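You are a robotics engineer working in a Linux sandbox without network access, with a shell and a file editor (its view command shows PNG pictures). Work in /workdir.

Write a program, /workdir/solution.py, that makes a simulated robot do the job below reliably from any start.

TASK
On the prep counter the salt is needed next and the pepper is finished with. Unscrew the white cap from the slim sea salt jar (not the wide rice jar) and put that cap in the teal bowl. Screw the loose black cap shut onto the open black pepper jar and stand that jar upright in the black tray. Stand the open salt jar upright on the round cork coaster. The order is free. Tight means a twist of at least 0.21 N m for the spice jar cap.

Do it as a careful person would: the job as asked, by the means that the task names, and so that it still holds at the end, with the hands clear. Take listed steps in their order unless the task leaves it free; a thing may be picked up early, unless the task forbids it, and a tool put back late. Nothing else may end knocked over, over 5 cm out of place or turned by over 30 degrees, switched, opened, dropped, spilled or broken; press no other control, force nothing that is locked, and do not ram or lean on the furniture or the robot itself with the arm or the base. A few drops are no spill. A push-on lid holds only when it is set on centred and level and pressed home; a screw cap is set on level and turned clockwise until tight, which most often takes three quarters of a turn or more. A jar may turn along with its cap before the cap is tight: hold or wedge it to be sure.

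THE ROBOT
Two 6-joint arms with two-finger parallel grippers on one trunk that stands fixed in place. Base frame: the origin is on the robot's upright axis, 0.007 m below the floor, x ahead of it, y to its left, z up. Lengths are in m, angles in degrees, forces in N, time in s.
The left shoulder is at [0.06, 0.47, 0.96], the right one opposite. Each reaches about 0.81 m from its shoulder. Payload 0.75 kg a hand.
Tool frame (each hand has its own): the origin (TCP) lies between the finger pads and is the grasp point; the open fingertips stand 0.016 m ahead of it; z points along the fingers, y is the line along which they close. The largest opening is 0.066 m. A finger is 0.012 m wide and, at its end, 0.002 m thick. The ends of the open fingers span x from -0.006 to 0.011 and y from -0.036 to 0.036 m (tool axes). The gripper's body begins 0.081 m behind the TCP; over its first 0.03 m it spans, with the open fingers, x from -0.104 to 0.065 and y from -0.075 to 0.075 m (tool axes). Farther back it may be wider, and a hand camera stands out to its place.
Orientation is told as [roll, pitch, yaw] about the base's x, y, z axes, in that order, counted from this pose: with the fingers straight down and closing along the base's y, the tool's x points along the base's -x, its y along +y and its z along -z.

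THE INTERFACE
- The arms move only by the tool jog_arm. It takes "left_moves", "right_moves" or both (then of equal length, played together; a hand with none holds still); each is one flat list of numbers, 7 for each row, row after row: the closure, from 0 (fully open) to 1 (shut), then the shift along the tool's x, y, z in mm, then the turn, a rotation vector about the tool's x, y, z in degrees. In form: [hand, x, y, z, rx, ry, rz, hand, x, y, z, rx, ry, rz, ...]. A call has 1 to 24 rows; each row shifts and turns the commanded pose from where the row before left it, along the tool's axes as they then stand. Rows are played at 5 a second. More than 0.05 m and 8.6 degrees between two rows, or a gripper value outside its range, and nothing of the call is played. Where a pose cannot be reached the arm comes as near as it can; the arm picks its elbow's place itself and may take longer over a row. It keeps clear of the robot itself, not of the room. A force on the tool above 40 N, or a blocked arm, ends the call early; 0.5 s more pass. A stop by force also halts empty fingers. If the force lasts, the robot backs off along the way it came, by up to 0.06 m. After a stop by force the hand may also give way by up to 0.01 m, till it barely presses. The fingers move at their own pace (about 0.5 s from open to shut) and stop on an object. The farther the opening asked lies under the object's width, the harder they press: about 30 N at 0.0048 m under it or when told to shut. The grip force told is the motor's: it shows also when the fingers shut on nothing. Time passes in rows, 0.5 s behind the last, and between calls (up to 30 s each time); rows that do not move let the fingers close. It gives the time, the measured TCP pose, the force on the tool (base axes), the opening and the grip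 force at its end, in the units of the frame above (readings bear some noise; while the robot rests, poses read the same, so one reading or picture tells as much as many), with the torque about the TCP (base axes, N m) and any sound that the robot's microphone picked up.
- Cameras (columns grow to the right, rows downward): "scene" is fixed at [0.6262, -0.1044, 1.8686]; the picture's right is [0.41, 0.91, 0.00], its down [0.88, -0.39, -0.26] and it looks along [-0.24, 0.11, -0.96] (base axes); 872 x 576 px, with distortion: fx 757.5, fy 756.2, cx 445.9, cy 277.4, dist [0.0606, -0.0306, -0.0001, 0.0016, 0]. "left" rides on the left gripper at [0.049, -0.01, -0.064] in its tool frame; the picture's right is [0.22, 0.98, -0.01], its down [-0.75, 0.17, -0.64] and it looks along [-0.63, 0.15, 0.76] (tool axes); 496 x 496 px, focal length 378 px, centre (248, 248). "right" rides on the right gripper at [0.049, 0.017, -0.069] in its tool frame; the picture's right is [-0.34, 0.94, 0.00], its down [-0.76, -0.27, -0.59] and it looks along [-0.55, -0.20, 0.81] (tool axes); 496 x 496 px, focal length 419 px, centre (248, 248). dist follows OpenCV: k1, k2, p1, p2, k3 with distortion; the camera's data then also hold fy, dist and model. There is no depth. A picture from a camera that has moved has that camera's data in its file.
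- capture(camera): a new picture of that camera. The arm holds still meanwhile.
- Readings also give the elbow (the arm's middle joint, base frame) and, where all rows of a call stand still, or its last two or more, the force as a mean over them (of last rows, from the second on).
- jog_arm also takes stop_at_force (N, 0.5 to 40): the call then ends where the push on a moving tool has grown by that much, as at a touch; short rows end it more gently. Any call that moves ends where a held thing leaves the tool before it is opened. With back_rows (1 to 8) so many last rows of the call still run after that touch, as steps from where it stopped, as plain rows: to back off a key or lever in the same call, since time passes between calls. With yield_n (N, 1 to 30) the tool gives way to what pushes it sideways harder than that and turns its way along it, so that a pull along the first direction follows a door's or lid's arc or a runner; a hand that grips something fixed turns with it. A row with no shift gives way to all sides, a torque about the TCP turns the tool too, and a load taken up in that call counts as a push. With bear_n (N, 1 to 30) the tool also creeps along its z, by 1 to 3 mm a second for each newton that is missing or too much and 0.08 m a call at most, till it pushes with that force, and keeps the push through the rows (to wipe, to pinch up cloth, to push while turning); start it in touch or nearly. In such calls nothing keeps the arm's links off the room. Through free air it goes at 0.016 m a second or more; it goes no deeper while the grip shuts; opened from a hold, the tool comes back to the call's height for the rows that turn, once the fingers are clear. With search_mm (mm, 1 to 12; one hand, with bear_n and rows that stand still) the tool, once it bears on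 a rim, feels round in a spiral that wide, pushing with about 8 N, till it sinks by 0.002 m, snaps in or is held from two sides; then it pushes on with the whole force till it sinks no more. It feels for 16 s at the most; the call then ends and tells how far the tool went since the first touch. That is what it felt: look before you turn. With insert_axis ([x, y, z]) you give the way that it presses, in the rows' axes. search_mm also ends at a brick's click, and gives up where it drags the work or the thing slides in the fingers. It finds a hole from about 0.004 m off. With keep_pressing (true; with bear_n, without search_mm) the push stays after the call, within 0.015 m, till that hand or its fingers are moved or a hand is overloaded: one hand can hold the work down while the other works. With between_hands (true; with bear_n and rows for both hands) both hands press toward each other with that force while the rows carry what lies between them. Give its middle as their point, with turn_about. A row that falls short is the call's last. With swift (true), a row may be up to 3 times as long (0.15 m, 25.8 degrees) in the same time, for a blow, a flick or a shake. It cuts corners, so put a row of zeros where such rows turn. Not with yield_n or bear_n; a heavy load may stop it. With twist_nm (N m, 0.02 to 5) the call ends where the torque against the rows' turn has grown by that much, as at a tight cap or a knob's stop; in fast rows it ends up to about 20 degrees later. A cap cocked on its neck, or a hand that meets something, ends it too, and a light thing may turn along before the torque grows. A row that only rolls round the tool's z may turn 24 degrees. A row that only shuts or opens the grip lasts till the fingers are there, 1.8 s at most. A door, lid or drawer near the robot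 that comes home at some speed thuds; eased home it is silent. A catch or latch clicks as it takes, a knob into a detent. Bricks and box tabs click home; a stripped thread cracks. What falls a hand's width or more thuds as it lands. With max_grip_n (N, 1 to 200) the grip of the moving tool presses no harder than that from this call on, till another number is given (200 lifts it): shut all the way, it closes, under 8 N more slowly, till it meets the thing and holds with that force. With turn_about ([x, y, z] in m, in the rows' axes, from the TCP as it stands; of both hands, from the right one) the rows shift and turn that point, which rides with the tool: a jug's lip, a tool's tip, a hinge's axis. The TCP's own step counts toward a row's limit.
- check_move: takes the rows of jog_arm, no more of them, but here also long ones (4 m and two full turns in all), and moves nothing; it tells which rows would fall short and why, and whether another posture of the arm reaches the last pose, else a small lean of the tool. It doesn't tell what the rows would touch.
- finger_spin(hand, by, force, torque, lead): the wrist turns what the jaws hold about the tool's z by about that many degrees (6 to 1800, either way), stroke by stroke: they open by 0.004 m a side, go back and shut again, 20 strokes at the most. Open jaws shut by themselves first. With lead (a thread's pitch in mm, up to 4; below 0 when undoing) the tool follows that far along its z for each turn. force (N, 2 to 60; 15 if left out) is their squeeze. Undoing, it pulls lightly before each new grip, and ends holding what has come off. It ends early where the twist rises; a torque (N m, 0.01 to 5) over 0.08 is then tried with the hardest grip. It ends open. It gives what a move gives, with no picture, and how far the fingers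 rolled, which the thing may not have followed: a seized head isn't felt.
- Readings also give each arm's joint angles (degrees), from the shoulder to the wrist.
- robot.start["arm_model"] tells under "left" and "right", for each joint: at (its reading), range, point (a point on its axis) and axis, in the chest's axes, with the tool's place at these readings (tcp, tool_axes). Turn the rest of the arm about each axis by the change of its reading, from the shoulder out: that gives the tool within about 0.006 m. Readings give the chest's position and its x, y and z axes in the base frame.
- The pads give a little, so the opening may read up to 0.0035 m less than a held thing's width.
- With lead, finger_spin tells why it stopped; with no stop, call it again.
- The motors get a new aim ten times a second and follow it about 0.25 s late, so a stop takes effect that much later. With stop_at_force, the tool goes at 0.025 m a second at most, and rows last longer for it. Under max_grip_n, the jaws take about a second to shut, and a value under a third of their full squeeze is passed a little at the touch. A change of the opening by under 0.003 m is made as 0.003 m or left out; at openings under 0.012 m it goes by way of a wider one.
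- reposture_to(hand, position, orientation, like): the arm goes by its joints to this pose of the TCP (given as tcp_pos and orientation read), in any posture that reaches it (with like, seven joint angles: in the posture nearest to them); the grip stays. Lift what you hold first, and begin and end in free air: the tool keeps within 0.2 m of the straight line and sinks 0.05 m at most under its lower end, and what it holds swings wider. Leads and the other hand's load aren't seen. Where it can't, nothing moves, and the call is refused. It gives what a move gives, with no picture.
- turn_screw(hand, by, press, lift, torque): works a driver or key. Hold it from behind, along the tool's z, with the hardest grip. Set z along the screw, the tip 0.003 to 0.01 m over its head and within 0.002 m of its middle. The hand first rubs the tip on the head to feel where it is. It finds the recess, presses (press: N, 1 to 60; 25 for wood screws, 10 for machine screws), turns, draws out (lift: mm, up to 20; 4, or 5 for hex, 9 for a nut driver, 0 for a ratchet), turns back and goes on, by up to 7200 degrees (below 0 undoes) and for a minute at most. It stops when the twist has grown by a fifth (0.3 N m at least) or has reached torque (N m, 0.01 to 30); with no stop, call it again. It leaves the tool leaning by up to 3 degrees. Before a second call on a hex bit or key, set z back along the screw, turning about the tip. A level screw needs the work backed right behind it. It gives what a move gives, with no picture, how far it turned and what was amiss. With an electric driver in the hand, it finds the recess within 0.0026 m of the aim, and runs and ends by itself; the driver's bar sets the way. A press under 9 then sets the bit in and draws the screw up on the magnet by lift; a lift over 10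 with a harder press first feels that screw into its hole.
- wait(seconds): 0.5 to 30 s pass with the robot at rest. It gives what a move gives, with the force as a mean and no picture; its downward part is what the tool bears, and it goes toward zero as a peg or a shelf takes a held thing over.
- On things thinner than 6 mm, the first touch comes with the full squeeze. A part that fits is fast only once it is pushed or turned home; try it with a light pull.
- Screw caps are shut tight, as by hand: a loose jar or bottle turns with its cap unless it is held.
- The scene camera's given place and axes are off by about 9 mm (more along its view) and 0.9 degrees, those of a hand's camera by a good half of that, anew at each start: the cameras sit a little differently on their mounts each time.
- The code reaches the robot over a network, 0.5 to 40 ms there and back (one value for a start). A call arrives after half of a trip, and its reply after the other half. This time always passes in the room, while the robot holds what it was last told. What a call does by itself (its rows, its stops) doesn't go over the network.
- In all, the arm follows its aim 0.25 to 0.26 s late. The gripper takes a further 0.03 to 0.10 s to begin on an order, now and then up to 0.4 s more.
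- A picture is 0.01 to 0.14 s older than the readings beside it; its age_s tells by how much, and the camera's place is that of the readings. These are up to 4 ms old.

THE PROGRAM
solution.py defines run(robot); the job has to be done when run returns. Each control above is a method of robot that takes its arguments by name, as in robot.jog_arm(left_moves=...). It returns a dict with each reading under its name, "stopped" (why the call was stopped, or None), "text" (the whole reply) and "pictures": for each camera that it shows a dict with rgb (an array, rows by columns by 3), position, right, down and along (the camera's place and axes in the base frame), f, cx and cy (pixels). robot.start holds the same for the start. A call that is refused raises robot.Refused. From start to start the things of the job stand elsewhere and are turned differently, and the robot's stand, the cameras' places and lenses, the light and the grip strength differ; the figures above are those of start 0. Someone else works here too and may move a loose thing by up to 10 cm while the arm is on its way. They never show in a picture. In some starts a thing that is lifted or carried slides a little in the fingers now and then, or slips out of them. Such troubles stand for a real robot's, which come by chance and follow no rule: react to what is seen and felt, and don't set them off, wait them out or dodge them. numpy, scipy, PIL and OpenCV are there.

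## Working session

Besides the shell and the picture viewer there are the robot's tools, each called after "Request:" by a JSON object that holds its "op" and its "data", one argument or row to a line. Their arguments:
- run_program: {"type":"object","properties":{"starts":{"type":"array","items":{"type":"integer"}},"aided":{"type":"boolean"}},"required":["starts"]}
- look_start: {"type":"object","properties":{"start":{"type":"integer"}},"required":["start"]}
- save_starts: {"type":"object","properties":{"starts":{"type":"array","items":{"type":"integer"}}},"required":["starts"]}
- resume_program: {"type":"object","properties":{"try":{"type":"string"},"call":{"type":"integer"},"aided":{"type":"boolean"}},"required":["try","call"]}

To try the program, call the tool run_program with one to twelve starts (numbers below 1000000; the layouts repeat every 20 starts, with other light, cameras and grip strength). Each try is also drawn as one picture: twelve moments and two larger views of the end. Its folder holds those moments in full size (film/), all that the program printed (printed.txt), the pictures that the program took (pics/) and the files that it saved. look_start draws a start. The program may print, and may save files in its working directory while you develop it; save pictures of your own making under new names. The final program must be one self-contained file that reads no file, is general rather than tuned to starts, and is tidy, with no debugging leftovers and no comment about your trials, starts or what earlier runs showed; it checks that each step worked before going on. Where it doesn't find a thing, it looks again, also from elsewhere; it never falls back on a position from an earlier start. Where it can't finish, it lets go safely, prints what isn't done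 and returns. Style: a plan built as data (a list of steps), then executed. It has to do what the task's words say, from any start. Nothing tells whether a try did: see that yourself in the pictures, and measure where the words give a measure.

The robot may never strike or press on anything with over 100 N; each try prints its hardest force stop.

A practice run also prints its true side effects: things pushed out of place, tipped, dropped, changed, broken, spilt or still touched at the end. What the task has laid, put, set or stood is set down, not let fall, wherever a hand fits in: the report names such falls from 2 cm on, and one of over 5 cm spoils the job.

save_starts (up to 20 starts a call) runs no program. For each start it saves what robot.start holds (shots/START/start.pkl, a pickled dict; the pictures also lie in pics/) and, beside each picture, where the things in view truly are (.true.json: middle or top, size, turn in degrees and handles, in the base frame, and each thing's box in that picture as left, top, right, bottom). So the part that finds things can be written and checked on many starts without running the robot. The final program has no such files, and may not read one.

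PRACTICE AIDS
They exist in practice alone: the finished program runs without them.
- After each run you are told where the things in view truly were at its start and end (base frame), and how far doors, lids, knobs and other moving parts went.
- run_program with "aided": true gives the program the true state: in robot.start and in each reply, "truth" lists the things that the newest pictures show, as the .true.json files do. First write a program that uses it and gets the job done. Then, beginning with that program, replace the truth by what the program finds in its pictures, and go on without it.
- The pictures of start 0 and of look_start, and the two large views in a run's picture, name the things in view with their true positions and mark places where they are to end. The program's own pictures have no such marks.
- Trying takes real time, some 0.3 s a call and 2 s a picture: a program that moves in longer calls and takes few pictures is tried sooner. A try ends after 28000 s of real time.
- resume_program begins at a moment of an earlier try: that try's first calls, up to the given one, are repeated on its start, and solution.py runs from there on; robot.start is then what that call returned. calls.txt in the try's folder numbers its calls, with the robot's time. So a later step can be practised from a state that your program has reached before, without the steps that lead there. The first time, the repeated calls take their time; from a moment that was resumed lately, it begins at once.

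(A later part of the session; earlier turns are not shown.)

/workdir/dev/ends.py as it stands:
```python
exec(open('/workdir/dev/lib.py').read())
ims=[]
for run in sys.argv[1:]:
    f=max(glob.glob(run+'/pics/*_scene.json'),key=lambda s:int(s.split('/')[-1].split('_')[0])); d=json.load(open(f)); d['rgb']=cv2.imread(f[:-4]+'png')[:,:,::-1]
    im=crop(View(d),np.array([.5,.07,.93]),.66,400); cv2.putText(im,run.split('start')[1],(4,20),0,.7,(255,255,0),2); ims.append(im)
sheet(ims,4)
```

Request:
{"op": "resume_program", "data": {
  "try": "038_start128",
  "call": 268
}}

```text
start 128: the program ran to its end; ended at 275 s after 0 calls; force stops 1, the hardest at 40 N; side effects: salt jar is still touched; picture: runs/040_start128/film.png
truly, at the start (base frame, m): spice jar middle [0.386, -0.041, 0.951], turned -81.0 degrees; spice jar cap middle [0.386, -0.041, 0.993], turned -81.0 degrees; bowl middle [0.626, 0.137, 0.931], turned -176.0 degrees; spice jar middle [0.5, -0.231, 0.956], turned -168.0 degrees; takeout tray middle [0.431, 0.133, 0.919], turned 70.0 degrees; coaster middle [0.522, -0.075, 0.908], turned 81.0 degrees; spice jar cap middle [0.36, -0.175, 0.913], turned -115.0 degrees; lime half middle [0.537, 0.576, 0.929], turned -84.0 degrees; lentil jar lid middle [0.627, -0.171, 1.009], turned -64.0 degrees; drinking glass middle [0.585, 0.443, 0.956], turned -84.0 degrees; lentil jar middle [0.627, -0.171, 0.959], turned -64.0 degrees; orange half middle [0.532, 0.672, 0.933], turned -84.0 degrees; rice jar lid middle [0.648, -0.055, 1.009], turned -79.0 degrees; chopping board middle [0.58, 0.613, 0.91], turned -84.0 degrees; spice jar cap middle [0.601, 0.032, 1.002], turned -84.0 degrees; grapefruit half middle [0.622,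 0.57, 0.936], turned -84.0 degrees
truly, at the end (base frame, m): spice jar middle [0.313, 0.177, 0.951], turned -73.0 degrees; spice jar cap middle [0.636, 0.132, 0.919], turned -73.0 degrees; bowl middle [0.626, 0.137, 0.932], turned -176.0 degrees; spice jar middle [0.5, -0.231, 0.956], turned -168.0 degrees; takeout tray middle [0.431, 0.133, 0.919], turned 70.0 degrees; coaster middle [0.522, -0.075, 0.908], turned 81.0 degrees; spice jar cap middle [0.601, 0.032, 1.002], turned -84.0 degrees; spice jar cap middle [0.681, 0.036, 1.002], turned -74.0 degrees; spice jar middle [0.601, 0.032, 0.956], turned -84.0 degrees; spice jar middle [0.681, 0.036, 0.956], turned -74.0 degrees; rice jar lid middle [0.648, -0.055, 1.009], turned -79.0 degrees; dough ball middle [0.636, 0.289, 0.926], turned -100.0 degrees; rice jar middle [0.648, -0.055, 0.959], turned -79.0 degrees; side plate middle [0.64, 0.311, 0.916], turned -100.0 degrees; dough ball middle [0.644, 0.332, 0.926], turned -100.0 degrees; tortilla press middle [0.882, 0.154, 0.921], turned -84.0 degrees
truly, parts that move: kitchen timer minute button slides from 0 (shut) to 3 (open) mm: -0 at the start, -0 to -0 on the way, -0 at the end; kitchen timer second button slides from 0 (shut) to 3 (open) mm: -0 at the start, -0 to -0 on the way, -0 at the end; kitchen timer start button slides from 0 (shut) to 3 (open) mm: -0 at the start, -0 to -0 on the way, -0 at the end
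stopped in row 21 (left hand): the force on the tool passed its limit at 40 N (the readings are from after the stop); the commanded pose is now the measured one
t: 274.8
left_tcp_pos: [0.625, 0.138, 1.1084]
left_orientation: [6.5, -42.8, -36.5]
left_ft_force: [1.5, -0.2, 0.4]
left_torque: [-0.02, 0.14, -0.05]
left_width: 0.0462
left_gripper_force: 0.1
left_joint angles: [31.3, 39.2, 0.0, 31.4, -3.2, 66.3, -2.6]
left_elbow: [0.261, 0.3468, 1.1551]
left joints allow a turn about the tool's z of: [170.0, -170.0]
stops so far: 1, the hardest at 40 N
stopped in row 21 (left hand): the force on the tool passed its limit at 40 N (the readings are from after the stop); the commanded pose is now the measured one
```

Request:
{"op": "resume_program", "data": {
  "try": "038_start128",
  "call": 276
}}

```text
start 128: the program ran to its end; ended at 286 s after 0 calls; force stops 1, the hardest at 40 N; side effects: salt jar is still touched; picture: runs/041_start128/film.png
truly, at the start (base frame, m): spice jar middle [0.386, -0.041, 0.951], turned -81.0 degrees; spice jar cap middle [0.386, -0.041, 0.993], turned -81.0 degrees; bowl middle [0.626, 0.137, 0.931], turned -176.0 degrees; spice jar middle [0.5, -0.231, 0.956], turned -168.0 degrees; takeout tray middle [0.431, 0.133, 0.919], turned 70.0 degrees; coaster middle [0.522, -0.075, 0.908], turned 81.0 degrees; spice jar cap middle [0.36, -0.175, 0.913], turned -115.0 degrees; lime half middle [0.537, 0.576, 0.929], turned -84.0 degrees; lentil jar lid middle [0.627, -0.171, 1.009], turned -64.0 degrees; drinking glass middle [0.585, 0.443, 0.956], turned -84.0 degrees; lentil jar middle [0.627, -0.171, 0.959], turned -64.0 degrees; orange half middle [0.532, 0.672, 0.933], turned -84.0 degrees; rice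 jar lid middle [0.648, -0.055, 1.009], turned -79.0 degrees; chopping board middle [0.58, 0.613, 0.91], turned -84.0 degrees; spice jar cap middle [0.601, 0.032, 1.002], turned -84.0 degrees; grapefruit half middle [0.622, 0.57, 0.936], turned -84.0 degrees
truly, at the end (base frame, m): spice jar middle [0.313, 0.177, 0.951], turned -73.0 degrees; spice jar cap middle [0.636, 0.132, 0.919], turned -73.0 degrees; bowl middle [0.626, 0.137, 0.932], turned -176.0 degrees; spice jar middle [0.5, -0.231, 0.956], turned -168.0 degrees; takeout tray middle [0.431, 0.133, 0.919], turned 70.0 degrees; coaster middle [0.522, -0.075, 0.908], turned 81.0 degrees; spice jar middle [0.601, 0.032, 0.956], turned -84.0 degrees; spice jar cap middle [0.601, 0.032, 1.002], turned -84.0 degrees; lime half middle [0.537, 0.576, 0.929], turned -84.0 degrees; drinking glass middle [0.585, 0.443, 0.956], turned -84.0 degrees; dough ball middle [0.636, 0.289, 0.926], turned -100.0 degrees; spice jar cap middle [0.36, -0.175, 0.913], turned -115.0 degrees; side plate middle [0.64, 0.311, 0.916], turned -100.0 degrees; dough ball middle [0.644, 0.332, 0.926], turned -100.0 degrees; orange half middle [0.532, 0.672, 0.933], turned -84.0 degrees; chopping board middle [0.58, 0.613, 0.91], turned -84.0 degrees
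truly, parts that move: citrus press lever turns from -55 (shut) to 8 (open) degrees: -55 at the start, -55 to -55 on the way, -55 at the end
None
t: 285.7
left_tcp_pos: [0.3063, 0.4726, 1.1451]
left_orientation: [3.3, 3.4, -2.9]
left_ft_force: [13.0, 0.4, 8.0]
left_mean force: [13.27, -1.48, 8.32]
left_torque: [-0.13, -0.38, -0.1]
left_width: 0.0462
left_gripper_force: 0.0
left_joint angles: [2.1, -17.1, 0.0, 91.7, -3.5, 108.8, -2.0]
left_elbow: [0.029, 0.471, 1.2642]
left joints allow a turn about the tool's z of: [170.0, -170.0]
stops so far: 1, the hardest at 40 N
```

```bash
cd /workdir && cp dev/sol_final1.py solution.py && cmp solution.py runs/038_start128/solution.py && echo restored
```

```text
restored
```

Request:
{"op": "run_program", "data": {
  "starts": [129,130]
}}

```text
start 129: the program ran to its end; ended at 758 s after 766 calls; force stops 0; side effects: none; picture: runs/042_start129/film.png
truly, at the start (base frame, m): spice jar middle [0.486, 0.058, 0.938], turned 101.0 degrees; spice jar cap middle [0.486, 0.058, 0.98], turned 101.0 degrees; bowl middle [0.582, 0.126, 0.917], turned -81.0 degrees; spice jar middle [0.376, -0.293, 0.943], turned 121.0 degrees; takeout tray middle [0.354, 0.159, 0.906], turned -158.0 degrees; coaster middle [0.471, -0.193, 0.895], turned 69.0 degrees; spice jar cap middle [0.339, -0.064, 0.9], turned -73.0 degrees; spice jar cap middle [0.561, 0.03, 0.989], turned -90.0 degrees; lentil jar lid middle [0.592, -0.165, 0.996], turned -90.0 degrees; spice jar middle [0.561, 0.03, 0.943], turned -90.0 degrees; rice jar lid middle [0.591, -0.06, 0.996], turned -90.0 degrees; lentil jar middle [0.592, -0.165, 0.946], turned -90.0 degrees; banana piece middle [0.589, -0.266, 0.904], turned -90.0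 degrees; rice jar middle [0.591, -0.06, 0.946], turned -90.0 degrees; banana piece middle [0.589, -0.314, 0.904], turned -70.0 degrees; spice jar cap middle [0.641, 0.025, 0.989], turned -80.0 degrees
truly, at the end (base frame, m): spice jar middle [0.468, -0.193, 0.944], turned 83.0 degrees; spice jar cap middle [0.596, 0.117, 0.908], turned 123.0 degrees; bowl middle [0.582, 0.126, 0.917], turned -81.0 degrees; spice jar middle [0.355, 0.157, 0.947], turned 150.0 degrees; takeout tray middle [0.354, 0.159, 0.906], turned -158.0 degrees; coaster middle [0.472, -0.192, 0.895], turned 69.0 degrees; kitchen timer minute button middle [0.539, -0.538, 0.912], slid to -0.0 (shut 0.0, open 0.003); kitchen timer second button middle [0.539, -0.565, 0.912], slid to -0.0 (shut 0.0, open 0.003); spice jar cap middle [0.355, 0.157, 0.993], turned 123.0 degrees; kitchen timer start button middle [0.539, -0.592, 0.912], slid to -0.0 (shut 0.0, open 0.003); lime half middle [0.558, 0.578, 0.915], turned -90.0 degrees; kitchen timer middle [0.555, -0.565, 0.9], turned -90.0 degrees; drinking glass middle [0.605, 0.441, 0.938], turned -72.0 degrees; banana piece middle [0.589, -0.314, 0.904], turned -70.0 degrees; chopping board middle [0.604, 0.61, 0.897], turned -90.0 degrees; dough ball middle [0.612, 0.317, 0.913], turned -89.0 degrees
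truly, parts that move: probe thermometer button slides from 0 (shut) to 3 (open) mm: -0 at the start, -0 to -0 on the way, -0 at the end; kitchen timer minute button slides from 0 (shut) to 3 (open) mm: -0 at the start, -0 to -0 on the way, -0 at the end; kitchen timer second button slides from 0 (shut) to 3 (open) mm: -0 at the start, -0 to -0 on the way, -0 at the end; kitchen timer start button slides from 0 (shut) to 3 (open) mm: -0 at the start, -0 to -0 on the way, -0 at the end
Could not set the black cap on the pepper jar: the pepper jar has slid in the fingers.
The job is done.

start 130: the program ran to its end; ended at 803 s after 791 calls; force stops 0; side effects: none; picture: runs/042_start130/film.png
truly, at the start (base frame, m): spice jar middle [0.39, 0.108, 0.946], turned 176.0 degrees; spice jar cap middle [0.39, 0.108, 0.988], turned 176.0 degrees; bowl middle [0.6, 0.184, 0.926], turned -87.0 degrees; spice jar middle [0.464, -0.258, 0.951], turned 68.0 degrees; takeout tray middle [0.365, 0.242, 0.915], turned 77.0 degrees; coaster middle [0.47, 0.013, 0.903], turned 81.0 degrees; spice jar cap middle [0.397, -0.101, 0.909], turned -88.0 degrees; spice jar cap middle [0.581, 0.078, 0.997], turned -94.0 degrees; rice jar lid middle [0.605, -0.014, 1.005], turned -94.0 degrees; lentil jar lid middle [0.625, -0.116, 1.005], turned -123.0 degrees; spice jar middle [0.581, 0.078, 0.951], turned -94.0 degrees; rice jar middle [0.605, -0.014, 0.955], turned -94.0 degrees; lentil jar middle [0.625, -0.116, 0.955], turned -123.0 degrees; banana piece middle [0.578, -0.217, 0.913], turned -99.0 degrees; banana piece middle [0.57, -0.264, 0.913], turned -79.0 degrees; berry tray middle [0.597, -0.244, 0.912], turned -99.0 degrees
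truly, at the end (base frame, m): spice jar middle [0.472, 0.015, 0.953], turned 165.0 degrees; spice jar cap middle [0.608, 0.178, 0.914], turned 174.0 degrees; bowl middle [0.6, 0.184, 0.926], turned -87.0 degrees; spice jar middle [0.423, 0.219, 0.955], turned 118.0 degrees; takeout tray middle [0.42, 0.221, 0.915], turned 77.0 degrees; coaster middle [0.47, 0.013, 0.903], turned 81.0 degrees; spice jar cap middle [0.423, 0.219, 1.001], turned 133.0 degrees; kitchen timer minute button middle [0.52, -0.487, 0.921], slid to -0.0 (shut 0.0, open 0.003); kitchen timer second button middle [0.519, -0.514, 0.921], slid to -0.0 (shut 0.0, open 0.003); kitchen timer start button middle [0.517, -0.541, 0.921], slid to -0.0 (shut 0.0, open 0.003); kitchen timer middle [0.535, -0.515, 0.909], turned -94.0 degrees; drinking glass middle [0.637, 0.485, 0.951], turned -94.0 degrees; spoon middle [0.618, -0.436, 0.904], turned -86.0 degrees; banana piece middle [0.57, -0.264, 0.913], turned -79.0 degrees; dough ball middle [0.639, 0.367, 0.921], turned -94.0 degrees; side plate middle [0.638, 0.345, 0.911], turned -94.0 degrees
truly, parts that move: kitchen timer minute button slides from 0 (shut) to 3 (open) mm: -0 at the start, -0 to -0 on the way, -0 at the end; kitchen timer second button slides from 0 (shut) to 3 (open) mm: -0 at the start, -0 to -0 on the way, -0 at the end; kitchen timer start button slides from 0 (shut) to 3 (open) mm: -0 at the start, -0 to -0 on the way, -0 at the end
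Could not unscrew the white cap from the salt jar: the tray is not where it was.
Could not stand the pepper jar in the tray: the shut pepper jar is not where it was.
Could not stand the pepper jar in the tray: the shut pepper jar has slid in the fingers.
Could not stand the pepper jar in the tray: the shut pepper jar has slid in the fingers.
The job is done.
```

```bash
cd /workdir && python dev/ends.py runs/042_*; cmp solution.py dev/sol_final1.py && cmp solution.py runs/042_start130/solution.py && echo final; for d in runs/035_* runs/038_* runs/042_*; do echo "$d slides=$(grep -c 'slid in' $d/printed.txt) other=$(grep 'Could not' $d/printed.txt | grep -vc 'slid in') done=$(grep -c 'job is done' $d/printed.txt)"; done
```

```text
final
runs/035_start109 slides=0 other=0 done=1
runs/035_start110 slides=0 other=0 done=1
runs/035_start111 slides=1 other=0 done=1
runs/035_start112 slides=0 other=0 done=1
runs/035_start113 slides=0 other=0 done=1
runs/035_start114 slides=1 other=1 done=1
runs/035_start115 slides=2 other=0 done=1
runs/035_start116 slides=0 other=0 done=1
runs/035_start117 slides=0 other=0 done=1
runs/035_start118 slides=0 other=0 done=1
runs/035_start119 slides=1 other=0 done=1
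runs/035_start120 slides=0 other=0 done=1
runs/038_start121 slides=1 other=0 done=1
runs/038_start122 slides=2 other=0 done=1
runs/038_start123 slides=0 other=0 done=1
runs/038_start124 slides=1 other=0 done=1
runs/038_start125 slides=0 other=0 done=1
runs/038_start126 slides=1 other=0 done=1
runs/038_start127 slides=1 other=0 done=1
runs/038_start128 slides=0 other=0 done=1
runs/042_start129 slides=1 other=0 done=1
runs/042_start130 slides=2 other=2 done=1
```

View /workdir/view/g.png

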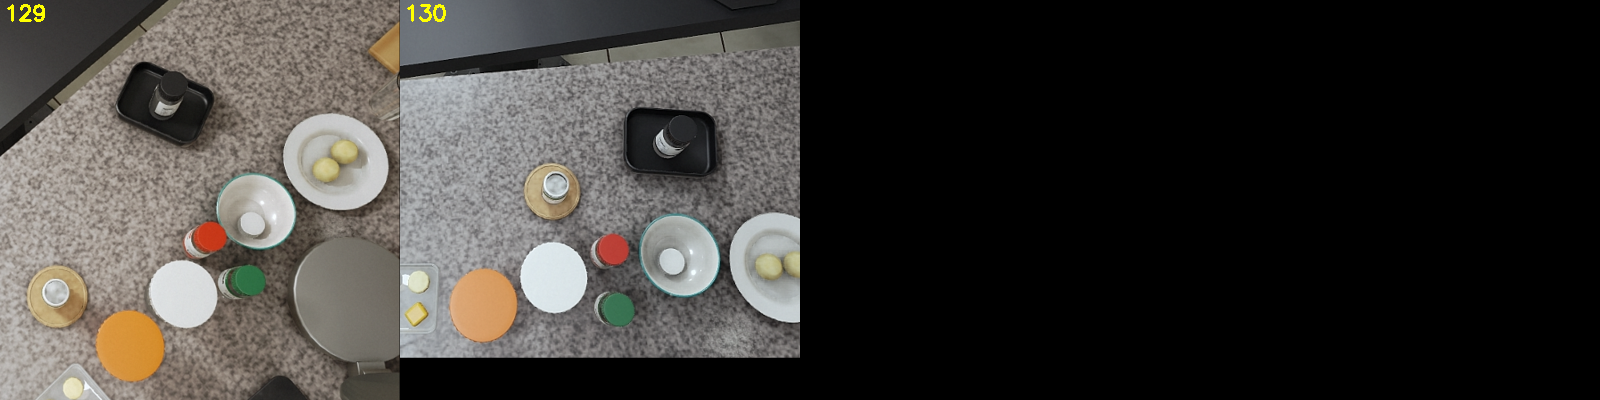

